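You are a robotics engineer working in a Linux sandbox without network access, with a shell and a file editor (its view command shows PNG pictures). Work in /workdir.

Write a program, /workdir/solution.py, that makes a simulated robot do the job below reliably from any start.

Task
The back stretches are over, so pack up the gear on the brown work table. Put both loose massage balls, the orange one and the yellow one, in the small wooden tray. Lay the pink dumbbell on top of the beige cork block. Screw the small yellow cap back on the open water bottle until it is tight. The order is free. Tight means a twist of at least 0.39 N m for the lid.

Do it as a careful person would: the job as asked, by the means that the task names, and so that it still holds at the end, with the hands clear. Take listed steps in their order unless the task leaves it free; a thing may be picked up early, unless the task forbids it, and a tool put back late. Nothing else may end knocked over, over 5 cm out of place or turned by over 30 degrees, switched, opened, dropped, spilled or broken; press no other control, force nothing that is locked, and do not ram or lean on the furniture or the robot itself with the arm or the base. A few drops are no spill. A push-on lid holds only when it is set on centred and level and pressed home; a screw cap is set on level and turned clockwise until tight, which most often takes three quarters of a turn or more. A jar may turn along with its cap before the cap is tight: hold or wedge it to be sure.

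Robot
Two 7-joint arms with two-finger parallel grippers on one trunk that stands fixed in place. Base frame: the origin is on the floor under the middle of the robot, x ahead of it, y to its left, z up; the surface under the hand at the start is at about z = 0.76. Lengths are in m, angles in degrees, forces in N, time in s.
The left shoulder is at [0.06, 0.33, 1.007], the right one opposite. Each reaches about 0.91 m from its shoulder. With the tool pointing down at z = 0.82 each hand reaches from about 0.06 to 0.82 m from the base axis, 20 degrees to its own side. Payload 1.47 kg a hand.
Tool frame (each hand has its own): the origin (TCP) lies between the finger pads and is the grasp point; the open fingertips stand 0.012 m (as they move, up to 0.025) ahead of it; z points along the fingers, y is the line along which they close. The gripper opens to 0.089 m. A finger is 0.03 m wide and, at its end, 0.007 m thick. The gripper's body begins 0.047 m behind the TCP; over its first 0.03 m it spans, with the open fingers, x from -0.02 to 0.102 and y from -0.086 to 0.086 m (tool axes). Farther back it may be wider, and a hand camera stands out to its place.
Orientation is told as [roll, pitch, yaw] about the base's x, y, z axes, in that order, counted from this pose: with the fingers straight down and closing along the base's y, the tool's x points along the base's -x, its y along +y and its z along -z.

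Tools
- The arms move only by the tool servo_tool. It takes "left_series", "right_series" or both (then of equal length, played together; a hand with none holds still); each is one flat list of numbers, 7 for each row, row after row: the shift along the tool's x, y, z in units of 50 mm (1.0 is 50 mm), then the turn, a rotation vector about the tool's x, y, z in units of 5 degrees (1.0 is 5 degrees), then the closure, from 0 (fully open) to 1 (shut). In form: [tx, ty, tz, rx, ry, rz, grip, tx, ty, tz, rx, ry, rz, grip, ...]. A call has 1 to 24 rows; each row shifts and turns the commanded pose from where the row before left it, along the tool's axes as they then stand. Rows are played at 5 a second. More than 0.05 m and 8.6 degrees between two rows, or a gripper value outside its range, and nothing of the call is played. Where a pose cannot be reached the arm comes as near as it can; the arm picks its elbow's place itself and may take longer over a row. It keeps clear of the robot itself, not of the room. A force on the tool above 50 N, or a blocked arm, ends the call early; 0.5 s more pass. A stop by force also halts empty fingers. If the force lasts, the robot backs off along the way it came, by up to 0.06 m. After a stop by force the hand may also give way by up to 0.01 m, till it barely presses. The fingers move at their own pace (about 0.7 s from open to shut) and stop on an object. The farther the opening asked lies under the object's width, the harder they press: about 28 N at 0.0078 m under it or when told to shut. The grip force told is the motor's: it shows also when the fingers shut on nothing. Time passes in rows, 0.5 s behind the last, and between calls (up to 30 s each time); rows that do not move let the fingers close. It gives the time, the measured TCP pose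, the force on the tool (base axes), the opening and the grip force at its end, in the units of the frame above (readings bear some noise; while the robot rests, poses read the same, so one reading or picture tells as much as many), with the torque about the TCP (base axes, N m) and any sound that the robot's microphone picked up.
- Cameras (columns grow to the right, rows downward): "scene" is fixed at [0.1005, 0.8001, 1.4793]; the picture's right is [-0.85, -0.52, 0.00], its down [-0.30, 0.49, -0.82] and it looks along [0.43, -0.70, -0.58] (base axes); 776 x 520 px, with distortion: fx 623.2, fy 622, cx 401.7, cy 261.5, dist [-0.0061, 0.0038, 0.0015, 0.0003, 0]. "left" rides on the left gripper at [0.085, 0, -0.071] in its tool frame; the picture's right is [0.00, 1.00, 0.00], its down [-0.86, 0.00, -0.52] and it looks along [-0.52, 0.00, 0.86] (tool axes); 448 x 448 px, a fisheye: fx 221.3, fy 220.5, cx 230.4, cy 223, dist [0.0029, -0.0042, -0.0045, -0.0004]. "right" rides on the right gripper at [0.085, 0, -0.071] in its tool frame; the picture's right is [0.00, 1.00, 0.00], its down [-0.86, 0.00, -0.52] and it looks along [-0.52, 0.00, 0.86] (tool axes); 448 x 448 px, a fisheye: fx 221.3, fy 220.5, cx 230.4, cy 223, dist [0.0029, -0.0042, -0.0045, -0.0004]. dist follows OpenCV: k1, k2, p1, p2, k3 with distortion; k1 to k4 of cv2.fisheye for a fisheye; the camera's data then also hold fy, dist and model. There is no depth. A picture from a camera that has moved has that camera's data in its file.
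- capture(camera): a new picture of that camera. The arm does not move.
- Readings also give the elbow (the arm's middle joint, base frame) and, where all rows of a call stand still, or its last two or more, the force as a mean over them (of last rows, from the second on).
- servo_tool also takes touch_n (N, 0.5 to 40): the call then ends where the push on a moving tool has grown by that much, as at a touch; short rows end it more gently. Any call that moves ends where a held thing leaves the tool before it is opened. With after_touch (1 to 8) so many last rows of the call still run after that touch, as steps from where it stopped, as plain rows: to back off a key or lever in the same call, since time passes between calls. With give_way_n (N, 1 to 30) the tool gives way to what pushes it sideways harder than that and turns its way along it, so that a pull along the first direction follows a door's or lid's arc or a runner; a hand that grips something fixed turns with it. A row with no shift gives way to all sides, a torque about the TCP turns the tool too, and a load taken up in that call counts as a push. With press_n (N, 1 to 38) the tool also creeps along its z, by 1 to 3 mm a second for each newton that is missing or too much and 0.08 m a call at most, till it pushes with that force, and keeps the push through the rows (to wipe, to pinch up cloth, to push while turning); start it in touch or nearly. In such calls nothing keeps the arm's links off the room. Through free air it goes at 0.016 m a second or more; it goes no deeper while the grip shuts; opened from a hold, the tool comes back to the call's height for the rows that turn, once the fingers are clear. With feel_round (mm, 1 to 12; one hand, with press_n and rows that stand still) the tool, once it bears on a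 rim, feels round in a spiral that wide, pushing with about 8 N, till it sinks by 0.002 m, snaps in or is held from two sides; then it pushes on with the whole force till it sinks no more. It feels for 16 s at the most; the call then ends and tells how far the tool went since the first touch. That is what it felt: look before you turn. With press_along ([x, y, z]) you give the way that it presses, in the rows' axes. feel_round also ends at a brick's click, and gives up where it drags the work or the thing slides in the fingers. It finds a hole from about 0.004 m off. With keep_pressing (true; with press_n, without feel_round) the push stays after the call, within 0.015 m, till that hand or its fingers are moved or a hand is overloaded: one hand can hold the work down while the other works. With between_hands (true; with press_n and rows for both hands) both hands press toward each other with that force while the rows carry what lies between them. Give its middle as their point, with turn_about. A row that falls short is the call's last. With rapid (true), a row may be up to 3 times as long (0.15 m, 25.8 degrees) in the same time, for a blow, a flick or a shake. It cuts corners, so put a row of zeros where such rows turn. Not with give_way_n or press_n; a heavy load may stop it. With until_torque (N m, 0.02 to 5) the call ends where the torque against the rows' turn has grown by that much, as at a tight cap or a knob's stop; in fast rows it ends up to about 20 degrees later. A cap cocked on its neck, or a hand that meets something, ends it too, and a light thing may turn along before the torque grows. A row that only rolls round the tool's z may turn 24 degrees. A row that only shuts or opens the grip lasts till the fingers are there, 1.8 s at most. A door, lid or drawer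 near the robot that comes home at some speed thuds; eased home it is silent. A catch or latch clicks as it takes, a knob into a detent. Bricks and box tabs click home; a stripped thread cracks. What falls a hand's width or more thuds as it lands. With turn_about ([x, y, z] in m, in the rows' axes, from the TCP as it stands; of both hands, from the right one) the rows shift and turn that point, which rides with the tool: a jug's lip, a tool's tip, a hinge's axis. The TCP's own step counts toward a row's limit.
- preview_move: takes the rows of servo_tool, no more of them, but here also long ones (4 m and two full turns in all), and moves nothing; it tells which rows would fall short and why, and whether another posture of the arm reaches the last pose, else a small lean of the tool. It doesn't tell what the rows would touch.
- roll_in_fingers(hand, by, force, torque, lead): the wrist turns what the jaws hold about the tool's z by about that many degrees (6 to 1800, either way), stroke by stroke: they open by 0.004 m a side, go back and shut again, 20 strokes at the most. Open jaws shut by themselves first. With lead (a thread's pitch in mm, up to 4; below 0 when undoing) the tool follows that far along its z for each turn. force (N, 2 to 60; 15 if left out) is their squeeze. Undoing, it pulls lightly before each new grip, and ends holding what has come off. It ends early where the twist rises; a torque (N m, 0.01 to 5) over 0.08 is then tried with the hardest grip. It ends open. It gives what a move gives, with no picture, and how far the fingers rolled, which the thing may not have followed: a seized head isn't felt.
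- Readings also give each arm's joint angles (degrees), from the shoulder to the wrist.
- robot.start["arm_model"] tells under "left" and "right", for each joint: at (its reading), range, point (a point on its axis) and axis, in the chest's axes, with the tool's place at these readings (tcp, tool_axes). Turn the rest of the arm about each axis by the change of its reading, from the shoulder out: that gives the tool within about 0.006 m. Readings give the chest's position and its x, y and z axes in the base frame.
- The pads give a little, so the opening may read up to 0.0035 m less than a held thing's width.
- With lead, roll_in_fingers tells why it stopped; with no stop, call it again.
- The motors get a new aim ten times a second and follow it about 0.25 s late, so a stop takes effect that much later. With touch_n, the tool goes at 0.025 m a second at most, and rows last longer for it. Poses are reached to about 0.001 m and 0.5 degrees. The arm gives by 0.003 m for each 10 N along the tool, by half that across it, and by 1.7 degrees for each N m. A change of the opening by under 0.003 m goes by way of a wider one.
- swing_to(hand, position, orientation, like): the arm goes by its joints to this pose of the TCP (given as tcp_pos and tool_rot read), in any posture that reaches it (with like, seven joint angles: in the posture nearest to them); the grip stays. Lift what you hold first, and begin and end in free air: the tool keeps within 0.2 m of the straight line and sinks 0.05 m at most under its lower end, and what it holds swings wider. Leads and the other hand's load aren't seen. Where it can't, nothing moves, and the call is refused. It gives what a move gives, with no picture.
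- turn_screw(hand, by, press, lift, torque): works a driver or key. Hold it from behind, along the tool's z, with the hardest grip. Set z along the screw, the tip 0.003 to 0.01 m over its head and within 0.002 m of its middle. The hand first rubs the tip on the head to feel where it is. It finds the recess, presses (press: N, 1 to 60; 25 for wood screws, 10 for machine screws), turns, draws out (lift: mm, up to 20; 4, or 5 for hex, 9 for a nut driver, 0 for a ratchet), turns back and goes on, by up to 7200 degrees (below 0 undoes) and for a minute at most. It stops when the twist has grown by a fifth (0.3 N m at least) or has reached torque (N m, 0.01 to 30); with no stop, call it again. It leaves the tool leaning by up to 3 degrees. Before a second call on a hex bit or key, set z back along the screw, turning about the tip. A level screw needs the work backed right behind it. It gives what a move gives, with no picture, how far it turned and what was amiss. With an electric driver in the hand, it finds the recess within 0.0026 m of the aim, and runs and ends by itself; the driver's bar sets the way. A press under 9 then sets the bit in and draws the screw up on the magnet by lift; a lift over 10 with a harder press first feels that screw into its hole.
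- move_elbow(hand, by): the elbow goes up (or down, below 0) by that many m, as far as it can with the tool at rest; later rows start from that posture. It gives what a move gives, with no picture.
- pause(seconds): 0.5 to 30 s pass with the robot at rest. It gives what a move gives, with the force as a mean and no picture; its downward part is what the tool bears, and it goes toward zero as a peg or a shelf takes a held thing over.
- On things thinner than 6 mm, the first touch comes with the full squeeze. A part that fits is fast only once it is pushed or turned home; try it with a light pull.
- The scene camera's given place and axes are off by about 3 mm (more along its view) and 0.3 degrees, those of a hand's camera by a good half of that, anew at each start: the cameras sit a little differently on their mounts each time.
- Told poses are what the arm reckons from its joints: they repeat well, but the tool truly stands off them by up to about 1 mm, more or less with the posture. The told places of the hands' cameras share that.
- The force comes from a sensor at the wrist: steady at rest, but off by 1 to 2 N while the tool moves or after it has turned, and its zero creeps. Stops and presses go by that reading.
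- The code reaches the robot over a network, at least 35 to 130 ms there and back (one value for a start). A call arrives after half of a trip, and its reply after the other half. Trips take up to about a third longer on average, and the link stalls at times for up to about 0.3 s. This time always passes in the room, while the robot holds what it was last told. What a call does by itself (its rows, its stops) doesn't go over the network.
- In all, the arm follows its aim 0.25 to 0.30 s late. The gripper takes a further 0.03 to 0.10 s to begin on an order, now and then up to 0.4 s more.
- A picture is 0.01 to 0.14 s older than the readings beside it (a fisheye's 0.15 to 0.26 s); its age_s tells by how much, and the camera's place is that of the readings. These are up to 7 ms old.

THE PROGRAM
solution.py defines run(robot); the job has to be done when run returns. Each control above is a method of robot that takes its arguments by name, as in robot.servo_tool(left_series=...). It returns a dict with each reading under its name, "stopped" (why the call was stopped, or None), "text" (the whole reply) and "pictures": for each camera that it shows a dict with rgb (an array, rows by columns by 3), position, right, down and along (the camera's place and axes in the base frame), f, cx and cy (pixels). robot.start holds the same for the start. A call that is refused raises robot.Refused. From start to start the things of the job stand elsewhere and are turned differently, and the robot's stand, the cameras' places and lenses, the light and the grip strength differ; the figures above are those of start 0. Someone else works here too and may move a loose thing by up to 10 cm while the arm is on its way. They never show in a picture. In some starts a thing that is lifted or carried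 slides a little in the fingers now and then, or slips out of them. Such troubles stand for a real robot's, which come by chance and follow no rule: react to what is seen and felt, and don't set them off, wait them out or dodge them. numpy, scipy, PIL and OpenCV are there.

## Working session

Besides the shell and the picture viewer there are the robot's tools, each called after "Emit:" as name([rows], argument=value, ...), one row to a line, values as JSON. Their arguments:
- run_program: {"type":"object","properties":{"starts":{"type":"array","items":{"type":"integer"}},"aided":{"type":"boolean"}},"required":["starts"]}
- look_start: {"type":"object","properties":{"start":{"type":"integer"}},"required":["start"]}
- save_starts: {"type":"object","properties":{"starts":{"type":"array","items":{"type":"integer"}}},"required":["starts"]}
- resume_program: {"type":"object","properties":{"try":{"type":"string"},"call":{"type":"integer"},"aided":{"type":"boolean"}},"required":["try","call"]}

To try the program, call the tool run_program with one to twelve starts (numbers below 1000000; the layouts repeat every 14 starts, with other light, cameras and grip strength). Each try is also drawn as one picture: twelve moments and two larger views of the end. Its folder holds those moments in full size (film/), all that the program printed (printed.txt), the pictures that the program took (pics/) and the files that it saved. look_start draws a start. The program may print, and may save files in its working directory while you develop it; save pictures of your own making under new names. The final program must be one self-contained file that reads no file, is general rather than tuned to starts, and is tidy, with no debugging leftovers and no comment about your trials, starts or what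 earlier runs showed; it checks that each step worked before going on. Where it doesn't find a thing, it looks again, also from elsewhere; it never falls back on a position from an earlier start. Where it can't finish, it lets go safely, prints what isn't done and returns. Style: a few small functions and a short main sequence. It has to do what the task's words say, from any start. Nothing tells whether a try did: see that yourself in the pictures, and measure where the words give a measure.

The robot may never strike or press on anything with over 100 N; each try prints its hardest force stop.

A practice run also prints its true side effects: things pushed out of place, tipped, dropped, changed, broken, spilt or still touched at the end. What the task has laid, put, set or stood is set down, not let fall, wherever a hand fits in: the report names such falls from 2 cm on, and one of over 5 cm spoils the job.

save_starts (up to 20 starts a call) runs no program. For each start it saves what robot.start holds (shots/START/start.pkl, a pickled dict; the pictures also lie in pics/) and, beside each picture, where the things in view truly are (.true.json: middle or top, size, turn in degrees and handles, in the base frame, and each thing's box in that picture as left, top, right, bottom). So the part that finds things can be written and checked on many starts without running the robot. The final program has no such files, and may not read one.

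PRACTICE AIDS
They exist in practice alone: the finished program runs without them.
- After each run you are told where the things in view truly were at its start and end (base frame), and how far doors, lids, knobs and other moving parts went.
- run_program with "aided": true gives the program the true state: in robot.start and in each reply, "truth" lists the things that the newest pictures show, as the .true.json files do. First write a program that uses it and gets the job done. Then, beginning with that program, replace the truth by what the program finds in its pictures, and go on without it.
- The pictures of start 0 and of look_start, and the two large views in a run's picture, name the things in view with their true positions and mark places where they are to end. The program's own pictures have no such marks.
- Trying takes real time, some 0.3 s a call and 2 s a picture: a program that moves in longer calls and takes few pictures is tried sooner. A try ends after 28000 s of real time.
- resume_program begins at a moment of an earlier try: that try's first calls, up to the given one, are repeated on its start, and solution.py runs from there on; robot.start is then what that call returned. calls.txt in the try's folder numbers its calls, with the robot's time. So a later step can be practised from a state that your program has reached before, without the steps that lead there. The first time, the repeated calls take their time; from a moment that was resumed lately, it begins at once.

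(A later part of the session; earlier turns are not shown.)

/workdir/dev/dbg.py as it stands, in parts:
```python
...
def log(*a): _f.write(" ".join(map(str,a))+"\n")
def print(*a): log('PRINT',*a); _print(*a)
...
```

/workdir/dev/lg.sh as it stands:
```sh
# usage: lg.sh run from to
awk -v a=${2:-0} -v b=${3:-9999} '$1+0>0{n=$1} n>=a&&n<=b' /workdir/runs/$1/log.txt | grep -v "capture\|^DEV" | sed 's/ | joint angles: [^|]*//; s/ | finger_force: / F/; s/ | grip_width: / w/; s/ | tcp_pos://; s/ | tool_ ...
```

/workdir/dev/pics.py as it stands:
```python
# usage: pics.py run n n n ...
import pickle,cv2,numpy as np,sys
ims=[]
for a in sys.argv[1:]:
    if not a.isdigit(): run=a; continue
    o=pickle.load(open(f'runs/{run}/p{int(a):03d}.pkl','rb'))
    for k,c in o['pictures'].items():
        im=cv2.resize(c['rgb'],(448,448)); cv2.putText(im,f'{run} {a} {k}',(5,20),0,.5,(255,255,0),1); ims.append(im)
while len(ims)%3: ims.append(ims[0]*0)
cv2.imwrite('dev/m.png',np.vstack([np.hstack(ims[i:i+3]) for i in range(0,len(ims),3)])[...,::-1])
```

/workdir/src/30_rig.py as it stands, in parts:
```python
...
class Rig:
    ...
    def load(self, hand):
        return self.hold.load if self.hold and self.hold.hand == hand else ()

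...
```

Emit:
run_program(starts=[165,179,193,154,152,153,160,161,159,163,157,158], aided=true)

```text
start 165: the program ran to its end; ended at 312 s after 191 calls; force stops 0; side effects: none; picture: runs/028_start165/film.png
truly, at the start (base frame, m): massage ball middle [0.517, -0.077, 0.791], turned -166.0 degrees; wooden tray middle [0.898, -0.049, 0.774], turned 161.0 degrees; massage ball middle [0.495, -0.291, 0.791], turned -96.0 degrees; dumbbell middle [0.684, -0.073, 0.785], turned -127.0 degrees; cork block middle [0.523, 0.098, 0.798], turned 169.0 degrees; water bottle middle [0.591, -0.341, 0.866], turned 46.0 degrees; timer start button middle [0.383, -0.428, 0.83], slid to -0.0 (shut 0.0, open 0.002); timer dial middle [0.453, -0.428, 0.843], turned to 0.0 degrees (shut 0.0, open 240.0); hold timer middle [0.42, -0.43, 0.795], turned 180.0 degrees; lid middle [0.52, -0.22, 0.766], turned -90.0 degrees; massager power button middle [0.48, -0.58, 0.821], slid to -0.0 (shut 0.0, open 0.002)
truly, at the end (base frame, m): massage ball middle [0.885, -0.065, 0.797], turned 109.0 degrees; wooden tray middle [0.86, -0.047, 0.774], turned 160.0 degrees; massage ball middle [0.822, -0.027, 0.797], turned -112.0 degrees; dumbbell middle [0.521, 0.099, 0.861], turned -101.0 degrees; cork block middle [0.523, 0.098, 0.798], turned 169.0 degrees; water bottle middle [0.591, -0.341, 0.866], turned 48.0 degrees; lid middle [0.591, -0.341, 0.97], turned 87.0 degrees; timer dial middle [0.453, -0.428, 0.843], turned to 0.0 degrees (shut 0.0, open 240.0); timer start button middle [0.383, -0.428, 0.83], slid to -0.0 (shut 0.0, open 0.002); hold timer middle [0.42, -0.43, 0.795], turned 180.0 degrees; massager power button middle [0.48,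 -0.58, 0.821], slid to -0.0 (shut 0.0, open 0.002); right massage head middle [0.413, -0.625, 0.832], turned to 0.0 degrees (shut 0.0, open 360.0); left massage head middle [0.541, -0.625, 0.832], turned to -0.0 degrees (shut 0.0, open 360.0); back massager middle [0.48, -0.62, 0.79], turned 180.0 degrees
truly, parts that move: timer start button slides from 0 (shut) to 2 (open) mm: -0 at the start, -0 to -0 on the way, -0 at the end; timer dial turns from 0 (shut) to 240 (open) degrees: 0 at the start, 0 to 0 on the way, 0 at the end; massager power button slides from 0 (shut) to 2 (open) mm: -0 at the start, -0 to -0 on the way, -0 at the end; right massage head turns from 0 (shut) to 360 (open) degrees: 0 at the start, 0 to 0 on the way, 0 at the end; left massage head turns from 0 (shut) to 360 (open) degrees: -0 at the start, -0 to -0 on the way, -0 at the end
Looking again, since the dumbbell is not where it was.
The gear is packed up.

start 179: the program ran to its end; ended at 278 s after 168 calls; force stops 0; side effects: none; picture: runs/028_start179/film.png
truly, at the start (base frame, m): massage ball middle [0.517, -0.077, 0.791], turned -166.0 degrees; wooden tray middle [0.898, -0.049, 0.774], turned 161.0 degrees; massage ball middle [0.495, -0.291, 0.791], turned -96.0 degrees; dumbbell middle [0.684, -0.073, 0.785], turned -127.0 degrees; cork block middle [0.523, 0.098, 0.798], turned 169.0 degrees; water bottle middle [0.591, -0.341, 0.866], turned 46.0 degrees; timer start button middle [0.383, -0.428, 0.83], slid to -0.0 (shut 0.0, open 0.002); timer dial middle [0.453, -0.428, 0.843], turned to 0.0 degrees (shut 0.0, open 240.0); hold timer middle [0.42, -0.43, 0.795], turned 180.0 degrees; lid middle [0.52, -0.22, 0.766], turned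 -90.0 degrees
truly, at the end (base frame, m): massage ball middle [0.835, -0.06, 0.797], turned -173.0 degrees; wooden tray middle [0.801, -0.045, 0.774], turned 161.0 degrees; massage ball middle [0.768, -0.033, 0.797], turned 135.0 degrees; dumbbell middle [0.517, 0.109, 0.861], turned -104.0 degrees; cork block middle [0.523, 0.098, 0.798], turned 169.0 degrees; water bottle middle [0.589, -0.342, 0.866], turned 48.0 degrees; lid middle [0.589, -0.342, 0.97], turned 85.0 degrees; timer dial middle [0.453, -0.428, 0.843], turned to 0.0 degrees (shut 0.0, open 240.0); timer start button middle [0.383, -0.428, 0.83], slid to -0.0 (shut 0.0, open 0.002); hold timer middle [0.42, -0.43, 0.795], turned 180.0 degrees; massager power button middle [0.48, -0.58, 0.821], slid to -0.0 (shut 0.0, open 0.002); right massage head middle [0.413, -0.625, 0.832], turned to 0.0 degrees (shut 0.0, open 360.0); left massage head middle [0.541, -0.625, 0.832], turned to -0.0 degrees (shut 0.0, open 360.0); back massager middle [0.48, -0.62, 0.79], turned 180.0 degrees
truly, parts that move: timer start button slides from 0 (shut) to 2 (open) mm: -0 at the start, -0 to -0 on the way, -0 at the end; timer dial turns from 0 (shut) to 240 (open) degrees: 0 at the start, 0 to 0 on the way, 0 at the end; massager power button slides from 0 (shut) to 2 (open) mm: -0 at the start, -0 to -0 on the way, -0 at the end; right massage head turns from 0 (shut) to 360 (open) degrees: 0 at the start, 0 to 0 on the way, 0 at the end; left massage head turns from 0 (shut) to 360 (open) degrees: -0 at the start, -0 to -0 on the way, -0 at the end
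Looking again, since the tray is not where it was.
The gear is packed up.

start 193: the program ran to its end; ended at 338 s after 202 calls; force stops 0; side effects: none; picture: runs/028_start193/film.png
truly, at the start (base frame, m): massage ball middle [0.517, -0.077, 0.791], turned -166.0 degrees; wooden tray middle [0.898, -0.049, 0.774], turned 161.0 degrees; massage ball middle [0.495, -0.291, 0.791], turned -96.0 degrees; dumbbell middle [0.684, -0.073, 0.785], turned -127.0 degrees; cork block middle [0.523, 0.098, 0.798], turned 169.0 degrees; water bottle middle [0.591, -0.341, 0.866], turned 46.0 degrees; timer start button middle [0.383, -0.428, 0.83], slid to -0.0 (shut 0.0, open 0.002); timer dial middle [0.453, -0.428, 0.843], turned to 0.0 degrees (shut 0.0, open 240.0); hold timer middle [0.42, -0.43, 0.795], turned 180.0 degrees; lid middle [0.52, -0.22, 0.766], turned -90.0 degrees; massager power button middle [0.48, -0.58, 0.821], slid to -0.0 (shut 0.0, open 0.002)
truly, at the end (base frame, m): massage ball middle [0.888, -0.064, 0.797], turned 99.0 degrees; wooden tray middle [0.864, -0.046, 0.774], turned 161.0 degrees; massage ball middle [0.827, -0.034, 0.797], turned -114.0 degrees; dumbbell middle [0.521, 0.096, 0.861], turned -101.0 degrees; cork block middle [0.523, 0.098, 0.798], turned 169.0 degrees; water bottle middle [0.592, -0.341, 0.866], turned 49.0 degrees; lid middle [0.592, -0.341, 0.97], turned 87.0 degrees; timer dial middle [0.453, -0.428, 0.843], turned to 0.0 degrees (shut 0.0, open 240.0); timer start button middle [0.383, -0.428, 0.83], slid to -0.0 (shut 0.0, open 0.002); hold timer middle [0.42, -0.43, 0.795], turned 180.0 degrees; massager power button middle [0.48, -0.58, 0.821], slid to -0.0 (shut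 0.0, open 0.002); right massage head middle [0.413, -0.625, 0.832], turned to 0.0 degrees (shut 0.0, open 360.0); left massage head middle [0.541, -0.625, 0.832], turned to -0.0 degrees (shut 0.0, open 360.0); back massager middle [0.48, -0.62, 0.79], turned 180.0 degrees
truly, parts that move: timer start button slides from 0 (shut) to 2 (open) mm: -0 at the start, -0 to -0 on the way, -0 at the end; timer dial turns from 0 (shut) to 240 (open) degrees: 0 at the start, 0 to 0 on the way, 0 at the end; massager power button slides from 0 (shut) to 2 (open) mm: -0 at the start, -0 to -0 on the way, -0 at the end; right massage head turns from 0 (shut) to 360 (open) degrees: 0 at the start, 0 to 0 on the way, 0 at the end; left massage head turns from 0 (shut) to 360 (open) degrees: -0 at the start, -0 to -0 on the way, -0 at the end
Looking again, since the right hand did not arrive: stopped in row 4 (right hand): the held thing left the tool; the commanded pose is now the measured one.
The gear is packed up.

start 154: the program ran to its end; ended at 682 s after 407 calls; force stops 0; side effects: none; picture: runs/028_start154/film.png
truly, at the start (base frame, m): massage ball middle [0.437, 0.127, 0.791], turned 27.0 degrees; wooden tray middle [0.89, -0.028, 0.774], turned -89.0 degrees; massage ball middle [0.869, -0.224, 0.791], turned 93.0 degrees; dumbbell middle [0.701, 0.261, 0.785], turned 45.0 degrees; cork block middle [0.508, 0.328, 0.798], turned 95.0 degrees; water bottle middle [0.55, 0.086, 0.866], turned -107.0 degrees; timer dial middle [0.453, -0.378, 0.843], turned to 0.0 degrees (shut 0.0, open 240.0); lid middle [0.52, -0.17, 0.766], turned -90.0 degrees
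truly, at the end (base frame, m): massage ball middle [0.45, -0.13, 0.791], turned 75.0 degrees; wooden tray middle [0.978, -0.016, 0.774], turned -93.0 degrees; massage ball middle [0.691, -0.219, 0.791], turned 103.0 degrees; dumbbell middle [0.509, 0.331, 0.861], turned 5.0 degrees; cork block middle [0.508, 0.328, 0.798], turned 95.0 degrees; water bottle middle [0.55, 0.086, 0.866], turned -107.0 degrees; timer dial middle [0.453, -0.378, 0.843], turned to 0.0 degrees (shut 0.0, open 240.0); timer start button middle [0.383, -0.378, 0.83], slid to -0.0 (shut 0.0, open 0.002); hold timer middle [0.42, -0.38, 0.795], turned -180.0 degrees; massager power button middle [0.48, -0.53, 0.821], slid to -0.0 (shut 0.0, open 0.002); right massage head middle [0.413, -0.575, 0.832], turned to 0.0 degrees (shut 0.0, open 360.0); lid middle [0.55, 0.086, 0.97], turned -56.0 degrees; left massage head middle [0.541, -0.575, 0.832], turned to -0.0 degrees (shut 0.0, open 360.0); back massager middle [0.48, -0.57, 0.79], turned 180.0 degrees
truly, parts that move: timer dial turns from 0 (shut) to 240 (open) degrees: 0 at the start, 0 to 0 on the way, 0 at the end; timer start button slides from 0 (shut) to 2 (open) mm: -0 at the start, -0 to -0 on the way, -0 at the end; massager power button slides from 0 (shut) to 2 (open) mm: -0 at the start, -0 to -0 on the way, -0 at the end; right massage head turns from 0 (shut) to 360 (open) degrees: 0 at the start, 0 to 0 on the way, 0 at the end; left massage head turns from 0 (shut) to 360 (open) degrees: -0 at the start, -0 to -0 on the way, -0 at the end
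Looking again, since the tray is not where it was.
Not done: orange ball, yellow ball.

start 152: the program ran to its end; ended at 240 s after 132 calls; force stops 0; side effects: none; picture: runs/028_start152/film.png
truly, at the start (base frame, m): massage ball middle [0.602, -0.146, 0.791], turned -142.0 degrees; wooden tray middle [0.759, -0.106, 0.774], turned -81.0 degrees; massage ball middle [0.824, -0.245, 0.791], turned -73.0 degrees; dumbbell middle [0.736, 0.313, 0.785], turned -54.0 degrees; cork block middle [0.481, 0.287, 0.798], turned -16.0 degrees; water bottle middle [0.462, -0.136, 0.866], turned 176.0 degrees; timer start button middle [0.383, -0.428, 0.83], slid to -0.0 (shut 0.0, open 0.002); timer dial middle [0.453, -0.428, 0.843], turned to 0.0 degrees (shut 0.0, open 240.0); lid middle [0.52, -0.22, 0.766], turned -90.0 degrees; hold timer middle [0.42, -0.43, 0.795], turned 180.0 degrees
truly, at the end (base frame, m): massage ball middle [0.754, -0.067, 0.797], turned -131.0 degrees; wooden tray middle [0.758, -0.103, 0.774], turned -80.0 degrees; massage ball middle [0.76, -0.139, 0.797], turned 57.0 degrees; dumbbell middle [0.479, 0.289, 0.861], turned -106.0 degrees; cork block middle [0.481, 0.287, 0.798], turned -16.0 degrees; water bottle middle [0.463, -0.137, 0.866], turned 176.0 degrees; timer dial middle [0.453, -0.428, 0.843], turned to 0.0 degrees (shut 0.0, open 240.0); lid middle [0.463, -0.137, 0.97], turned -71.0 degrees; timer start button middle [0.383, -0.428, 0.83], slid to -0.0 (shut 0.0, open 0.002); hold timer middle [0.42, -0.43, 0.795], turned 180.0 degrees; massager power button middle [0.48, -0.58, 0.821], slid to -0.0 (shut 0.0, open 0.002); right massage head middle [0.413, -0.625, 0.832], turned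 to 0.0 degrees (shut 0.0, open 360.0); left massage head middle [0.541, -0.625, 0.832], turned to -0.0 degrees (shut 0.0, open 360.0); back massager middle [0.48, -0.62, 0.79], turned 180.0 degrees
truly, parts that move: timer start button slides from 0 (shut) to 2 (open) mm: -0 at the start, -0 to -0 on the way, -0 at the end; timer dial turns from 0 (shut) to 240 (open) degrees: 0 at the start, 0 to 0 on the way, 0 at the end; massager power button slides from 0 (shut) to 2 (open) mm: -0 at the start, -0 to -0 on the way, -0 at the end; right massage head turns from 0 (shut) to 360 (open) degrees: 0 at the start, 0 to 0 on the way, 0 at the end; left massage head turns from 0 (shut) to 360 (open) degrees: -0 at the start, -0 to -0 on the way, -0 at the end
The gear is packed up.

start 153: the program ran to its end; ended at 212 s after 131 calls; force stops 0; side effects: none; picture: runs/028_start153/film.png
truly, at the start (base frame, m): massage ball middle [0.426, 0.014, 0.791], turned 122.0 degrees; wooden tray middle [0.686, -0.184, 0.774], turned -111.0 degrees; massage ball middle [0.792, -0.332, 0.791], turned 89.0 degrees; dumbbell middle [0.754, 0.236, 0.785], turned 159.0 degrees; cork block middle [0.504, 0.325, 0.798], turned -103.0 degrees; water bottle middle [0.483, -0.21, 0.866], turned -108.0 degrees; timer start button middle [0.433, -0.378, 0.83], slid to -0.0 (shut 0.0, open 0.002); timer dial middle [0.503, -0.378, 0.843], turned to 0.0 degrees (shut 0.0, open 240.0); hold timer middle [0.47, -0.38, 0.795], turned 180.0 degrees; lid middle [0.57, -0.17, 0.766], turned -90.0 degrees
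truly, at the end (base frame, m): massage ball middle [0.704, -0.15, 0.797], turned 86.0 degrees; wooden tray middle [0.686, -0.184, 0.774], turned -111.0 degrees; massage ball middle [0.671, -0.219, 0.797], turned 143.0 degrees; dumbbell middle [0.506, 0.323, 0.861], turned 167.0 degrees; cork block middle [0.504, 0.325, 0.798], turned -103.0 degrees; water bottle middle [0.482, -0.21, 0.866], turned -108.0 degrees; lid middle [0.482, -0.21, 0.97], turned 68.0 degrees; timer dial middle [0.503, -0.378, 0.843], turned to 0.0 degrees (shut 0.0, open 240.0); timer start button middle [0.433, -0.378, 0.83], slid to -0.0 (shut 0.0, open 0.002); hold timer middle [0.47, -0.38, 0.795], turned 180.0 degrees; right massage head middle [0.463, -0.575, 0.832], turned to 0.0 degrees (shut 0.0, open 360.0); massager power button middle [0.53, -0.53, 0.821], slid to -0.0 (shut 0.0, open 0.002); left massage head middle [0.591, -0.575, 0.832], turned to -0.0 degrees (shut 0.0, open 360.0); back massager middle [0.53, -0.57, 0.79], turned 180.0 degrees
truly, parts that move: timer start button slides from 0 (shut) to 2 (open) mm: -0 at the start, -0 to -0 on the way, -0 at the end; timer dial turns from 0 (shut) to 240 (open) degrees: 0 at the start, 0 to 0 on the way, 0 at the end; right massage head turns from 0 (shut) to 360 (open) degrees: 0 at the start, 0 to 0 on the way, 0 at the end; massager power button slides from 0 (shut) to 2 (open) mm: -0 at the start, -0 to -0 on the way, -0 at the end; left massage head turns from 0 (shut) to 360 (open) degrees: -0 at the start, -0 to -0 on the way, -0 at the end
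The gear is packed up.

start 160: the program ran to its end; ended at 211 s after 131 calls; force stops 0; side effects: none; picture: runs/028_start160/film.png
truly, at the start (base frame, m): massage ball middle [0.502, 0.071, 0.791], turned -177.0 degrees; wooden tray middle [0.687, -0.01, 0.774], turned 163.0 degrees; massage ball middle [0.558, -0.421, 0.791], turned 87.0 degrees; dumbbell middle [0.825, 0.325, 0.785], turned 54.0 degrees; cork block middle [0.489, 0.306, 0.798], turned 128.0 degrees; water bottle middle [0.405, -0.258, 0.866], turned 161.0 degrees; timer start button middle [0.383, -0.428, 0.83], slid to -0.0 (shut 0.0, open 0.002); timer dial middle [0.453, -0.428, 0.843], turned to 0.0 degrees (shut 0.0, open 240.0); lid middle [0.52, -0.22, 0.766], turned -90.0 degrees
truly, at the end (base frame, m): massage ball middle [0.722, -0.02, 0.797], turned -178.0 degrees; wooden tray middle [0.688, -0.009, 0.774], turned 164.0 degrees; massage ball middle [0.65, 0.0, 0.797], turned 102.0 degrees; dumbbell middle [0.489, 0.311, 0.861], turned 38.0 degrees; cork block middle [0.489, 0.306, 0.798], turned 128.0 degrees; water bottle middle [0.405, -0.258, 0.866], turned 164.0 degrees; lid middle [0.405, -0.258, 0.97], turned 81.0 degrees; timer dial middle [0.453, -0.428, 0.843], turned to 0.0 degrees (shut 0.0, open 240.0); timer start button middle [0.383, -0.428, 0.83], slid to -0.0 (shut 0.0, open 0.002); hold timer middle [0.42, -0.43, 0.795], turned 180.0 degrees; massager power button middle [0.48, -0.58, 0.821], slid to -0.0 (shut 0.0, open 0.002); right massage head middle [0.413, -0.625, 0.832], turned to 0.0 degrees (shut 0.0, open 360.0); left massage head middle [0.541, -0.625, 0.832], turned to -0.0 degrees (shut 0.0, open 360.0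); back massager middle [0.48, -0.62, 0.79], turned 180.0 degrees
truly, parts that move: timer start button slides from 0 (shut) to 2 (open) mm: -0 at the start, -0 to -0 on the way, -0 at the end; timer dial turns from 0 (shut) to 240 (open) degrees: 0 at the start, 0 to 0 on the way, 0 at the end; massager power button slides from 0 (shut) to 2 (open) mm: -0 at the start, -0 to -0 on the way, -0 at the end; right massage head turns from 0 (shut) to 360 (open) degrees: 0 at the start, 0 to 0 on the way, 0 at the end; left massage head turns from 0 (shut) to 360 (open) degrees: -0 at the start, -0 to -0 on the way, -0 at the end
The gear is packed up.

start 161: the program ran to its end; ended at 263 s after 159 calls; force stops 0; side effects: none; picture: runs/028_start161/film.png
truly, at the start (base frame, m): massage ball middle [0.43, -0.176, 0.791], turned -65.0 degrees; wooden tray middle [0.735, -0.047, 0.774], turned -21.0 degrees; massage ball middle [0.787, -0.374, 0.791], turned 27.0 degrees; dumbbell middle [0.688, 0.244, 0.785], turned 24.0 degrees; cork block middle [0.461, 0.294, 0.798], turned 130.0 degrees; water bottle middle [0.533, 0.078, 0.866], turned -174.0 degrees; timer start button middle [0.383, -0.428, 0.83], slid to -0.0 (shut 0.0, open 0.002); timer dial middle [0.453, -0.428, 0.843], turned to 0.0 degrees (shut 0.0, open 240.0)
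truly, at the end (base frame, m): massage ball middle [0.768, -0.062, 0.797], turned -55.0 degrees; wooden tray middle [0.733, -0.051, 0.774], turned -21.0 degrees; massage ball middle [0.697, -0.034, 0.797], turned 22.0 degrees; dumbbell middle [0.464, 0.3, 0.861], turned 40.0 degrees; cork block middle [0.461, 0.294, 0.798], turned 130.0 degrees; water bottle middle [0.535, 0.075, 0.866], turned 180.0 degrees; timer dial middle [0.453, -0.428, 0.843], turned to 0.0 degrees (shut 0.0, open 240.0); timer start button middle [0.383, -0.428, 0.83], slid to -0.0 (shut 0.0, open 0.002); hold timer middle [0.42, -0.43, 0.795], turned 180.0 degrees; massager power button middle [0.48, -0.58, 0.821], slid to -0.0 (shut 0.0, open 0.002); lid middle [0.535, 0.075, 0.97], turned -70.0 degrees; right massage head middle [0.413, -0.625, 0.832], turned to 0.0 degrees (shut 0.0, open 360.0); left massage head middle [0.541, -0.625, 0.832], turned to -0.0 degrees (shut 0.0, open 360.0); back massager middle [0.48, -0.62, 0.79], turned 180.0 degrees
truly, parts that move: timer start button slides from 0 (shut) to 2 (open) mm: -0 at the start, -0 to -0 on the way, -0 at the end; timer dial turns from 0 (shut) to 240 (open) degrees: 0 at the start, 0 to 0 on the way, 0 at the end; massager power button slides from 0 (shut) to 2 (open) mm: -0 at the start, -0 to -0 on the way, -0 at the end; right massage head turns from 0 (shut) to 360 (open) degrees: 0 at the start, 0 to 0 on the way, 0 at the end; left massage head turns from 0 (shut) to 360 (open) degrees: -0 at the start, -0 to -0 on the way, -0 at the end
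Looking again, since the dumbbell is not where it was.
The gear is packed up.

start 159: the program ran to its end; ended at 258 s after 155 calls; force stops 0; side effects: none; picture: runs/028_start159/film.png
truly, at the start (base frame, m): massage ball middle [0.488, 0.158, 0.791], turned 62.0 degrees; wooden tray middle [0.824, -0.152, 0.774], turned -77.0 degrees; massage ball middle [0.629, -0.074, 0.791], turned -1.0 degrees; dumbbell middle [0.684, 0.179, 0.785], turned -68.0 degrees; cork block middle [0.564, 0.388, 0.798], turned -39.0 degrees; water bottle middle [0.416, 0.026, 0.866], turned 170.0 degrees; timer dial middle [0.453, -0.378, 0.843], turned to 0.0 degrees (shut 0.0, open 240.0); timer start button middle [0.383, -0.378, 0.83], slid to -0.0 (shut 0.0, open 0.002)
truly, at the end (base frame, m): massage ball middle [0.833, -0.19, 0.797], turned 65.0 degrees; wooden tray middle [0.824, -0.156, 0.774], turned -75.0 degrees; massage ball middle [0.819, -0.121, 0.797], turned 47.0 degrees; dumbbell middle [0.56, 0.388, 0.861], turned -129.0 degrees; cork block middle [0.564, 0.388, 0.798], turned -39.0 degrees; water bottle middle [0.416, 0.026, 0.866], turned 170.0 degrees; timer dial middle [0.453, -0.378, 0.843], turned to 0.0 degrees (shut 0.0, open 240.0); timer start button middle [0.383, -0.378, 0.83], slid to -0.0 (shut 0.0, open 0.002); hold timer middle [0.42, -0.38, 0.795], turned 180.0 degrees; massager power button middle [0.48, -0.53, 0.821], slid to -0.0 (shut 0.0, open 0.002); right massage head middle [0.413, -0.575, 0.832], turned to 0.0 degrees (shut 0.0, open 360.0); left massage head middle [0.541, -0.575, 0.832], turned to -0.0 degrees (shut 0.0, open 360.0); back massager middle [0.48, -0.57, 0.79], turned 180.0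 degrees; lid middle [0.416, 0.026, 0.97], turned 70.0 degrees
truly, parts that move: timer dial turns from 0 (shut) to 240 (open) degrees: 0 at the start, 0 to 0 on the way, 0 at the end; timer start button slides from 0 (shut) to 2 (open) mm: -0 at the start, -0 to -0 on the way, -0 at the end; massager power button slides from 0 (shut) to 2 (open) mm: -0 at the start, -0 to -0 on the way, -0 at the end; right massage head turns from 0 (shut) to 360 (open) degrees: 0 at the start, 0 to 0 on the way, 0 at the end; left massage head turns from 0 (shut) to 360 (open) degrees: -0 at the start, -0 to -0 on the way, -0 at the end
Looking again, since the dumbbell is not where it was.
The gear is packed up.

start 163: the program ran to its end; ended at 241 s after 133 calls; force stops 0; side effects: none; picture: runs/028_start163/film.png
truly, at the start (base frame, m): massage ball middle [0.438, 0.016, 0.791], turned 27.0 degrees; wooden tray middle [0.853, -0.168, 0.774], turned 164.0 degrees; massage ball middle [0.695, -0.024, 0.791], turned -105.0 degrees; dumbbell middle [0.616, 0.121, 0.785], turned -15.0 degrees; cork block middle [0.394, 0.304, 0.798], turned 96.0 degrees; water bottle middle [0.451, -0.16, 0.866], turned 99.0 degrees; timer dial middle [0.453, -0.378, 0.843], turned to 0.0 degrees (shut 0.0, open 240.0); timer start button middle [0.383, -0.378, 0.83], slid to -0.0 (shut 0.0, open 0.002)
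truly, at the end (base frame, m): massage ball middle [0.889, -0.176, 0.797], turned -20.0 degrees; wooden tray middle [0.854, -0.169, 0.774], turned 164.0 degrees; massage ball middle [0.82, -0.16, 0.797], turned -150.0 degrees; dumbbell middle [0.392, 0.305, 0.861], turned 7.0 degrees; cork block middle [0.394, 0.304, 0.798], turned 96.0 degrees; water bottle middle [0.449, -0.16, 0.866], turned 99.0 degrees; lid middle [0.449, -0.16, 0.97], turned -95.0 degrees; timer dial middle [0.453, -0.378, 0.843], turned to 0.0 degrees (shut 0.0, open 240.0); timer start button middle [0.383, -0.378, 0.83], slid to -0.0 (shut 0.0, open 0.002); hold timer middle [0.42, -0.38, 0.795], turned 180.0 degrees; massager power button middle [0.48, -0.53, 0.821], slid to -0.0 (shut 0.0, open 0.002); right massage head middle [0.413, -0.575, 0.832], turned to 0.0 degrees (shut 0.0, open 360.0); left massage head middle [0.541, -0.575, 0.832], turned to -0.0 degrees (shut 0.0, open 360.0); back massager middle [0.48, -0.57, 0.79], turned 180.0 degrees
truly, parts that move: timer dial turns from 0 (shut) to 240 (open) degrees: 0 at the start, 0 to 0 on the way, 0 at the end; timer start button slides from 0 (shut) to 2 (open) mm: -0 at the start, -0 to -0 on the way, -0 at the end; massager power button slides from 0 (shut) to 2 (open) mm: -0 at the start, -0 to -0 on the way, -0 at the end; right massage head turns from 0 (shut) to 360 (open) degrees: 0 at the start, 0 to 0 on the way, 0 at the end; left massage head turns from 0 (shut) to 360 (open) degrees: -0 at the start, -0 to -0 on the way, -0 at the end
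The gear is packed up.

start 157: the program ran to its end; ended at 249 s after 132 calls; force stops 0; side effects: none; picture: runs/028_start157/film.png
truly, at the start (base frame, m): massage ball middle [0.405, -0.167, 0.791], turned -176.0 degrees; wooden tray middle [0.774, -0.109, 0.774], turned -137.0 degrees; massage ball middle [0.655, -0.373, 0.791], turned 29.0 degrees; dumbbell middle [0.832, 0.232, 0.785], turned -135.0 degrees; cork block middle [0.418, 0.217, 0.798], turned 88.0 degrees; water bottle middle [0.601, 0.072, 0.866], turned -97.0 degrees; timer start button middle [0.383, -0.428, 0.83], slid to -0.0 (shut 0.0, open 0.002); timer dial middle [0.453, -0.428, 0.843], turned to 0.0 degrees (shut 0.0, open 240.0)
truly, at the end (base frame, m): massage ball middle [0.805, -0.085, 0.797], turned 132.0 degrees; wooden tray middle [0.776, -0.108, 0.774], turned -137.0 degrees; massage ball middle [0.748, -0.133, 0.797], turned 58.0 degrees; dumbbell middle [0.42, 0.212, 0.861], turned -2.0 degrees; cork block middle [0.418, 0.217, 0.798], turned 88.0 degrees; water bottle middle [0.6, 0.074, 0.866], turned -99.0 degrees; timer dial middle [0.453, -0.428, 0.843], turned to 0.0 degrees (shut 0.0, open 240.0); timer start button middle [0.383, -0.428, 0.83], slid to -0.0 (shut 0.0, open 0.002); hold timer middle [0.42, -0.43, 0.795], turned 180.0 degrees; massager power button middle [0.48, -0.58, 0.821], slid to -0.0 (shut 0.0, open 0.002); right massage head middle [0.413, -0.625, 0.832], turned to 0.0 degrees (shut 0.0, open 360.0); left massage head middle [0.541, -0.625, 0.832], turned to -0.0 degrees (shut 0.0, open 360.0); lid middle [0.6, 0.074, 0.97], turned -71.0 degrees; back massager middle [0.48, -0.62, 0.79], turned 180.0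 degrees
truly, parts that move: timer start button slides from 0 (shut) to 2 (open) mm: -0 at the start, -0 to -0 on the way, -0 at the end; timer dial turns from 0 (shut) to 240 (open) degrees: 0 at the start, 0 to 0 on the way, 0 at the end; massager power button slides from 0 (shut) to 2 (open) mm: -0 at the start, -0 to -0 on the way, -0 at the end; right massage head turns from 0 (shut) to 360 (open) degrees: 0 at the start, 0 to 0 on the way, 0 at the end; left massage head turns from 0 (shut) to 360 (open) degrees: -0 at the start, -0 to -0 on the way, -0 at the end
The gear is packed up.

start 158: the program ran to its end; ended at 243 s after 151 calls; force stops 0; side effects: none; picture: runs/028_start158/film.png
truly, at the start (base frame, m): massage ball middle [0.622, 0.002, 0.791], turned -136.0 degrees; wooden tray middle [0.818, -0.148, 0.774], turned -158.0 degrees; massage ball middle [0.764, -0.329, 0.791], turned 136.0 degrees; dumbbell middle [0.704, 0.256, 0.785], turned -3.0 degrees; cork block middle [0.454, 0.239, 0.798], turned 38.0 degrees; water bottle middle [0.378, 0.02, 0.866], turned -143.0 degrees; timer start button middle [0.383, -0.428, 0.83], slid to -0.0 (shut 0.0, open 0.002); timer dial middle [0.453, -0.428, 0.843], turned to 0.0 degrees (shut 0.0, open 240.0); lid middle [0.52, -0.22, 0.766], turned -90.0 degrees; hold timer middle [0.42, -0.43, 0.795], turned 180.0 degrees
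truly, at the end (base frame, m): massage ball middle [0.773, -0.165, 0.797], turned 9.0 degrees; wooden tray middle [0.811, -0.152, 0.774], turned -158.0 degrees; massage ball middle [0.844, -0.139, 0.797], turned 174.0 degrees; dumbbell middle [0.456, 0.239, 0.861], turned -52.0 degrees; cork block middle [0.454, 0.239, 0.798], turned 38.0 degrees; water bottle middle [0.378, 0.021, 0.866], turned -142.0 degrees; timer dial middle [0.453, -0.428, 0.843], turned to 0.0 degrees (shut 0.0, open 240.0); timer start button middle [0.383, -0.428, 0.83], slid to -0.0 (shut 0.0, open 0.002); hold timer middle [0.42, -0.43, 0.795], turned 180.0 degrees; massager power button middle [0.48, -0.58, 0.821], slid to -0.0 (shut 0.0, open 0.002); right massage head middle [0.413, -0.625, 0.832], turned to 0.0 degrees (shut 0.0, open 360.0); left massage head middle [0.541, -0.625, 0.832], turned to -0.0 degrees (shut 0.0, open 360.0); lid middle [0.378, 0.021, 0.97], turned -10.0 degrees; back massager middle [0.48, -0.62, 0.79], turned 180.0 degrees
truly, parts that move: timer start button slides from 0 (shut) to 2 (open) mm: -0 at the start, -0 to -0 on the way, -0 at the end; timer dial turns from 0 (shut) to 240 (open) degrees: 0 at the start, 0 to 0 on the way, 0 at the end; massager power button slides from 0 (shut) to 2 (open) mm: -0 at the start, -0 to -0 on the way, -0 at the end; right massage head turns from 0 (shut) to 360 (open) degrees: 0 at the start, 0 to 0 on the way, 0 at the end; left massage head turns from 0 (shut) to 360 (open) degrees: -0 at the start, -0 to -0 on the way, -0 at the end
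Looking again, since the orange ball is not where it was.
The gear is packed up.
```

```bash
cd /workdir; sh dev/lg.sh 028_start154 15 75 | grep -v "FIND [cbdoy]" | cut -c1-150 | head -32; for s in 193 158 179; do echo == $s; sh dev/lg.sh 028_start$s | grep -B7 PRINT.Look | cut -c1-170; done;  for s in 165 161 159; do sh dev/lg.sh 028_start$s | grep -B1 PRINT.Look | cut -c1-170; done; grep "FIT block" runs/028_start179/log.txt
```

```text
 FIND tray [ 0.8898 -0.0268 0.76 1.5808] 0.91 err [-0.2 1.2 0. ] -0.4
19 sv right 2 @29.3 [0.4202,-0.3999,1.1597] [-0.1,25.9,-168.7] f [-0.2,-0.4,-0.3] t [0.05,-0.06,0.03] w0.0017 F0.1
20 swing_to right 0 @31.9 [0.7079,-0.3067,1.1029] [2.4,32.4,-165.9] f [0.0,-0.2,-0.4] t [0.02,-0.05,0.01] w0.0017 F0.0
21 swing_to right 0 @33.6 [0.8381,-0.0416,0.8686] [-0.1,41.8,-159.9] f [0.0,-0.5,0.1] t [0.05,-0.04,0.05] w0.0017 F0.1
 FIT tray [ 0.8901 -0.0289 0.76 1.589 ] 0.83 err [ 0.1 -0.9 0. ] 0.0
24 sv right {'touch_n': 4} 3 @39.1 [0.863,-0.0347,0.8019] [0.0,42.0,-158.8] f [0.2,-0.3,0.1] t [0.02,0.03,0.04] w0.0017 F0.0
25 sv right {'touch_n': 12} 1 @40.8 [0.8346,-0.0344,0.8027] [-0.1,42.1,-159.4] f [-0.1,0.0,-0.1] t [0.01,-0.01,0.0] w0.0017 F0.1
26 sv right 1 @41.6 [0.8377,-0.036,0.8192] [-0.1,41.8,-159.4] f [0.5,0.3,-0.7] t [-0.03,0.02,-0.01] w0.0017 F0.1
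27 sv right 4 @43.1 [0.8146,-0.0445,0.8856] [-0.1,42.0,-159.4] f [-0.1,0.2,-0.1] t [-0.03,-0.01,-0.02] w0.0017 F0.0
 FIT tray [ 0.8434 -0.0209 0.76 0.985 ] 0.01 err [-134.6 -4.9 0. ] -30.6
PRINT Looking again,since the tray is not where it was.
35 swing_to left 0 @49.3 [0.4198,0.4002,1.1597] [0.1,26.0,168.5] f [-0.8,0.2,-0.2] t [-0.02,-0.14,-0.01] w0.0887 F0.0
36 swing_to right 0 @51.1 [0.6898,-0.3044,1.1012] [2.4,32.7,-166.0] f [-0.1,-0.1,0.4] t [0.01,0.01,0.0] w0.0017 F0.0
37 swing_to right 0 @53.0 [0.42,-0.4004,1.16] [0.0,25.7,-168.4] f [0.1,0.1,0.0] t [-0.02,0.02,0.0] w0.0017 F0.0
38 swing_to left 0 @55.6 [0.68,0.2209,1.1597] [-0.1,40.0,180.0] f [-0.6,0.3,0.0] t [-0.02,-0.09,-0.03] w0.0887 F0.1
41 swing_to left 0 @59.4 [0.4209,0.4,1.1597] [0.1,25.6,168.7] f [-0.7,0.2,0.0] t [-0.02,-0.11,-0.01] w0.0887 F0.0
44 swing_to right 0 @62.5 [0.6807,-0.2199,1.1606] [0.0,39.9,180.0] f [-0.4,0.1,0.2] t [-0.02,-0.05,0.0] w0.0017 F0.0
47 swing_to right 0 @65.6 [0.42,-0.4003,1.1604] [0.2,25.9,-168.4] f [-0.1,-0.2,0.1] t [0.03,-0.01,0.01] w0.0017 F0.0
 FIND tray [ 0.9772 -0.0142 0.76 1.5307] 0.91 err [-0.8 1.8 0. ] 0.7
52 sv left 2 @80.1 [0.4207,0.3999,1.1599] [0.1,25.7,168.7] f [-0.8,0.0,0.0] t [0.0,-0.12,0.02] w0.0887 F0.0
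53 swing_to left 0 @82.6 [0.4367,0.1303,0.9364] [0.2,0.1,120.1] f [-1.0,-0.1,0.0] t [0.02,-0.16,0.0] w0.0887 F0.0
54 swing_to left 0 @84.4 [0.4365,0.1295,0.8665] [0.2,0.1,120.1] f [-0.6,0.2,0.0] t [-0.03,-0.1,0.0] w0.0887 F0.1
 FIT orange ball [0.4372 0.1266 0.76 0. ] 0.88 err [ 0.2 -0.4 0.5] 0.0
57 sv left {'touch_n': 4} 2 @87.6 [0.437,0.1265,0.8317] [-0.2,0.2,120.1] f [0.2,-0.1,0.4] t [0.01,0.01,0.01] w0.0887 F0.0
 FIT orange ball [0.4372 0.1263 0.76 0. ] 0.86 err [ 0.2 -0.7 0.5] 0.0
60 sv left {'touch_n': 4} 2 @90.8 [0.4372,0.1265,0.7962] [-0.2,-0.3,119.8] f [-0.1,0.0,-0.1] t [-0.01,0.0,0.0] w0.0887 F0.0
61 sv left 2 @92.7 [0.4371,0.1264,0.7964] [-0.2,-0.3,119.8] f [-0.3,0.3,-0.1] t [-0.04,-0.02,-0.01] w0.0629 F28.1
62 sv left 23 @99.3 [0.6889,-0.0696,0.8406] [0.1,14.6,177.4] f [-0.2,-0.1,-1.4] t [0.01,-0.04,0.0] w0.0629 F27.9
63 sv left 1 @100.1 [0.6889,-0.0695,0.8409] [0.1,14.6,177.4] f [-0.4,-0.1,-1.6] t [0.01,-0.06,-0.01] w0.0629 F27.9
64 sv left {'touch_n': 4} 3 @102.8 [0.6898,-0.0698,0.7961] [0.1,14.7,177.4] f [0.4,-0.1,0.2] t [0.01,0.05,0.01] w0.0629 F27.8| row 3 (left hand): TOUC
65 sv left 2 @104.0 [0.6888,-0.0702,0.7966] [0.1,14.7,177.4] f [0.2,0.2,0.3] t [-0.03,0.03,0.0] w0.0713 F0.0
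66 sv left 4 @105.4 [0.6806,-0.0698,0.865] [0.1,14.7,177.4] f [0.2,0.1,-0.1] t [-0.01,0.04,0.0] w0.0713 F0.2
== 193
57 sv right {'touch_n': 4} 2 @98.1 [0.8711,-0.0614,0.8552] [28.8,50.4,-101.8] f [0.1,-0.5,0.1] t [0.03,0.02,0.06] w0.0888 F0.0
 FIT orange ball [ 0.8861 -0.0487 0.766 -1.3948] 0.88 err [1.1 1.3 0.5] -0.0
60 sv right {'touch_n': 4} 2 @101.4 [0.8836,-0.0519,0.8248] [28.9,50.3,-102.2] f [-0.2,-0.1,0.2] t [-0.02,0.02,-0.01] w0.0888 F0.0
61 sv right 2 @103.2 [0.8833,-0.0515,0.8248] [29.0,49.9,-102.1] f [-0.1,-0.1,-0.2] t [0.02,-0.03,0.0] w0.0616 F27.9
62 sv right 14 @107.2 [0.7949,-0.1293,0.8684] [-29.0,50.2,-178.6] f [-0.5,0.2,-1.4] t [-0.03,-0.04,-0.06] w0.0596 F27.7
 FIT tray [ 0.8715 -0.0427 0.76 2.7844] 0.86 err [4.5 2.3 0. ] -0.5
65 sv right 4 @110.2 [0.8901,-0.059,0.8735] [-29.0,50.5,-178.5] f [-0.5,0.9,-0.5] t [-0.05,-0.08,-0.13] w0.0 F22.6| row 4 (right hand): the held thing left the tool
PRINT Looking again,since the right hand did not arrive: row 4 (right hand): the held thing left the tool
== 158
28 sv right 12 @42.6 [0.7879,-0.1605,0.8596] [-0.2,30.0,-158.2] f [-0.1,-0.3,-1.8] t [0.05,-0.03,0.02] w0.0628 F27.6
 FIT tray [ 0.8194 -0.1471 0.76 0.3868] 0.83 err [1.4 0.9 0. ] 0.2
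31 sv right 3 @44.9 [0.8521,-0.1344,0.8596] [0.0,30.1,-158.0] f [0.7,0.4,-0.8] t [-0.06,0.1,-0.02] w0.0628 F27.8
32 sv right {'touch_n': 4} 3 @48.2 [0.8519,-0.1338,0.8029] [0.0,30.2,-158.0] f [0.7,0.2,-0.4] t [0.02,-0.01,0.02] w0.0628 F27.2| row 3 (right hand): TOUCH
33 sv right 2 @49.4 [0.8515,-0.1341,0.8015] [0.3,29.9,-157.5] f [0.0,-0.1,-2.1] t [0.01,0.01,0.03] w0.0716 F0.1
34 sv right 4 @50.7 [0.8345,-0.1399,0.872] [-0.2,30.2,-158.4] f [0.2,-0.2,-0.6] t [0.04,0.01,0.02] w0.0713 F0.0
 FIT orange ball [ 0.854 -0.1331 0.766 -0.1396] 0.0 err [81. 30.9 0.5] -0.0
PRINT Looking again,since the orange ball is not where it was.
== 179
21 swing_to right 0 @33.2 [0.819,-0.0448,0.8699] [0.1,36.1,-159.4] f [-1.0,-1.7,0.3] t [0.22,-0.13,0.06] w0.0012 F0.1
 FIT tray [ 0.8997 -0.0492 0.76 2.8111] 0.85 err [ 1.7 -0.2 0. ] 0.1
24 sv right {'touch_n': 4} 3 @38.6 [0.8415,-0.0377,0.8042] [0.0,36.0,-158.5] f [-0.1,-0.1,0.3] t [0.0,0.01,0.0] w0.0012 F0.1
25 sv right {'touch_n': 12} 2 @41.0 [0.8038,-0.026,0.8036] [0.0,36.0,-159.0] f [0.5,0.1,0.1] t [0.0,0.06,0.01] w0.0012 F0.1
26 sv right 1 @41.9 [0.8068,-0.0267,0.8233] [0.0,36.0,-159.1] f [0.2,0.0,0.3] t [-0.01,0.05,0.01] w0.0012 F0.0
27 sv right 4 @43.5 [0.7863,-0.0348,0.8896] [0.0,36.0,-159.1] f [-0.2,0.0,-0.1] t [0.01,-0.04,-0.01] w0.0012 F0.0
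 FIT tray [ 0.8142 -0.0489 0.76 2.8284] 0.76 err [10.2 -2.9 0. ] 1.1
PRINT Looking again,since the tray is not where it was.
 FIT dumbbell [ 0.6813 -0.1015 0.76 2.0951] 0.36 err [17.3 29.5 0. ] -30.0
PRINT Looking again,since the dumbbell is not where it was.
 FIT dumbbell [0.6531 0.2296 0.76 1.9332] 0.5 err [-15.9 55.6 0. ] -1.2
PRINT Looking again,since the dumbbell is not where it was.
 FIT dumbbell [0.6406 0.1981 0.76 0.19 ] 0.46 err [28.6 8.1 0. ] -11.1
PRINT Looking again,since the dumbbell is not where it was.
  FIT block [0.5185 0.1066 0.76   2.9027] 0.47 err [-4.5  8.6  0. ] -2.7
  FIT block [0.5218 0.1003 0.76   2.9466] 0.79 err [-1.2  2.3  0. ] -0.2
```

```bash
cd /workdir && cat > dev/rel.py <<'EOF'
import re,glob,sys,numpy as np,pickle
from scipy.spatial.transform import Rotation
for run in sys.argv[1:]:
    L=open(run+'/log.txt').read().split('\n'); out=''
    for i,l in enumerate(L):
        m=re.search(r'grip_width: (0.0[67]\d*)',l)
        if m and 'servo_tool' in l and 'touch_n' in L[i-1] and 'changed by' in L[i-1] and float(re.search(r'finger_force: ([\d.]+)',l)[1])<20:
            g=lambda k,l=l: np.array(eval(re.search(k+r': (\[[^]]*\])',l)[1]))
            A=Rotation.from_euler('xyz',g('tool_rot'),degrees=True).as_matrix()@np.diag([-1,1,-1])
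            n0=[int(x.split()[0]) for x in L[:i] if ' capture ' in x][-1]; n1=[int(x.split()[0]) for x in L[i:] if ' capture ' in x][0]
            T0,T1=(pickle.load(open(f'{run}/p{n:03d}.pkl','rb'))['T']['tray'] for n in (n0,n1))
            if np.linalg.norm(g('tcp_pos')[:2]-T0[:2])>.08: continue
            ask=np.degrees((np.arctan2(A[0,1],-A[1,1])-T0[3]+np.pi/2)%np.pi-np.pi/2)
            out+=f" | z{(g('tcp_pos',L[i-1])[2]-.76)*1000:.0f} tilt{np.degrees(np.arccos(-A[2,2])):3.0f} ask{ask:4.0f} fz{g('ft_force')[2]:5.1f} {g('ft_force',L[i+1])[2]:4.1f} moved{np.linalg.norm(T1[:2]-T0[:2])*1000:3.0f}"
    print(run[5:].ljust(13),out)
EOF
python3 dev/rel.py runs/022_* runs/028_* runs/025_*; sh dev/lg.sh 028_start193 66 110 | grep -v "FIND [cbd]\|swing" | cut -c1-120 | head; python3 dev/pics.py 028_start158 30 36 ; ls runs/028_start158/film | head -3
```

```text
022_start14    | z43 tilt 56 ask -60 fz  0.0  0.2 moved  1 | z48 tilt 56 ask -30 fz  0.1 -0.2 moved  6
022_start15    | z42 tilt 30 ask -75 fz  0.6  0.3 moved  6 | z53 tilt 18 ask  -0 fz  0.1  0.2 moved  0
022_start16    | z43 tilt 30 ask  31 fz  0.3 -0.6 moved  2 | z46 tilt 15 ask  15 fz -1.0 -0.5 moved  4
022_start17    | z46 tilt 30 ask -59 fz  0.0 -0.8 moved  2
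022_start18    | z43 tilt 30 ask   1 fz -1.9 -0.6 moved  1 | z44 tilt 30 ask -15 fz  1.1 -0.1 moved  7 | z53 tilt 15 ask -15 fz  0.0  0.0 moved  0
022_start19    | z47 tilt 30 ask -59 fz  0.1 -0.4 moved  6 | z55 tilt 18 ask   0 fz  0.3  0.2 moved  1
022_start20    | z52 tilt 15 ask -15 fz -0.1  0.4 moved  1 | z48 tilt  0 ask  15 fz  0.1 -0.3 moved  0
022_start21    | z46 tilt 15 ask  46 fz -0.1  0.3 moved  1 | z47 tilt 15 ask  14 fz  2.3 -0.4 moved  1
022_start23    | z49 tilt 54 ask  59 fz  0.6  0.5 moved  4 | z46 tilt 30 ask   0 fz -2.4 -0.6 moved  3
022_start24    | z48 tilt  0 ask -45 fz -0.1 -0.2 moved  1 | z42 tilt  0 ask  -0 fz -2.6 -0.4 moved  1
022_start25    | z41 tilt 54 ask  61 fz -0.2 -0.4 moved  1 | z42 tilt 30 ask  15 fz  0.6  0.0 moved  4
022_start27    | z49 tilt  0 ask -45 fz  0.2  0.2 moved  0 | z49 tilt  0 ask -15 fz  0.3 -1.0 moved  0
028_start152   | z48 tilt 15 ask -74 fz  0.3 -0.1 moved  3 | z52 tilt 15 ask -31 fz -0.3 -0.6 moved  0
028_start153   | z49 tilt  0 ask -60 fz  0.6  0.3 moved  0 | z49 tilt  0 ask -15 fz -0.4 -0.4 moved  0
028_start154  
028_start157   | z45 tilt 30 ask -59 fz  0.8 -0.1 moved  2 | z51 tilt 15 ask -15 fz -0.2 -0.6 moved  0
028_start158   | z43 tilt 30 ask   0 fz -2.1 -0.6 moved  7 | z43 tilt 30 ask  16 fz -0.2  0.3 moved  3
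028_start159   | z43 tilt 30 ask -60 fz  0.0 -0.5 moved  6 | z48 tilt 23 ask -30 fz  0.6  0.2 moved  3
028_start160   | z51 tilt 15 ask -14 fz  0.1  0.2 moved  1 | z48 tilt  0 ask  15 fz -0.1 -0.4 moved  0
028_start161   | z44 tilt 15 ask  45 fz  0.1 -0.6 moved  0 | z45 tilt 15 ask  15 fz  2.1 -0.6 moved  4
028_start163   | z41 tilt 54 ask  59 fz  0.1  0.6 moved  4 | z42 tilt 30 ask   0 fz -2.4  0.0 moved  3
028_start165   | z48 tilt 56 ask  44 fz  1.2  0.0 moved  4 | z65 tilt 56 ask  29 fz  0.0  0.1 moved  1 | z42 tilt 42 ask  15 fz  1.3  0.2 moved  9
028_start179   | z51 tilt 30 ask  45 fz  0.0 -0.6 moved  0 | z43 tilt 30 ask  -1 fz -2.2  0.0 moved  3
028_start193   | z47 tilt 56 ask  44 fz  0.1  0.2 moved  4 | z53 tilt 56 ask  30 fz -0.1 -0.2 moved  1 | z42 tilt 42 ask  15 fz -1.5  0.0 moved  4
025_start142   | z44 tilt 30 ask  30 fz  1.0  0.0 moved  0 | z44 tilt 15 ask   0 fz -2.3 -0.5 moved  1
025_start145   | z52 tilt 30 ask  60 fz  0.1 -0.1 moved  1 | z47 tilt 23 ask  31 fz  0.5 -0.6 moved  2
025_start146   | z52 tilt 15 ask -15 fz  0.2 -0.5 moved  0 | z49 tilt  0 ask  15 fz  0.0 -0.1 moved  1
025_start147   | z44 tilt 15 ask  51 fz  0.3 -0.1 moved  1 | z45 tilt 15 ask  16 fz -0.8  0.1 moved  4
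025_start149   | z43 tilt 54 ask  60 fz  0.2 -0.5 moved  2 | z53 tilt 30 ask -14 fz -0.3  0.3 moved  1
025_start151   | z48 tilt 56 ask  44 fz  2.7  0.7 moved  7 | z42 tilt 56 ask  75 fz  0.0  0.2 moved  1 | z42 tilt 42 ask  15 fz  2.1 -0.6 moved  7
72 sv right 2 @116.2 [0.8901,-0.0591,0.8735] [-29.0,50.6,-178.6] f [-0.1,0.8,0.2] t [-0.08,0.02,-0.09] w0.008 F0.0
 FIND orange ball [ 0.8669 -0.0389 0.76 0. ] 0.83 err [ 1.9 -0.9 -5.5] 0.0
 FIND yellow ball [ 0.496 -0.2896 0.76 0. ] 1.43 err [1. 1.4 0.5] 0.0
 FIND tray [ 0.8693 -0.0449 0.76 2.7875] 1.39 err [2.3 0.1 0. ] -0.3
89 sv right 2 @149.0 [0.4207,-0.3996,1.1604] [0.1,25.6,-168.6] f [-0.1,0.7,-0.1] t [-0.08,-0.01,-0.06] w0.0888 F0.1
 FIT orange ball [ 0.868 -0.0386 0.76 0. ] 0.85 err [ 3. -0.6 -5.5] 0.0
94 sv right {'touch_n': 4} 2 @157.7 [0.8485,-0.0378,0.8451] [0.0,53.7,-179.9] f [-0.3,0.0,0.4] t [0.01,0.01,0.0] w0.0888
 FIT orange ball [ 0.8673 -0.0388 0.76 0. ] 0.84 err [ 2.3 -0.8 -5.5] 0.0
97 sv right {'touch_n': 4} 2 @160.8 [0.8628,-0.0393,0.8134] [0.0,54.1,179.9] f [-0.1,-0.1,0.1] t [0.01,0.01,0.01] w0.088
98 sv right 2 @162.2 [0.8626,-0.0391,0.8137] [0.0,54.1,180.0] f [0.3,-0.2,0.7] t [0.02,0.1,0.02] w0.0629 F27.7
00_0s.png
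01_19s.png
02_34s.png
```

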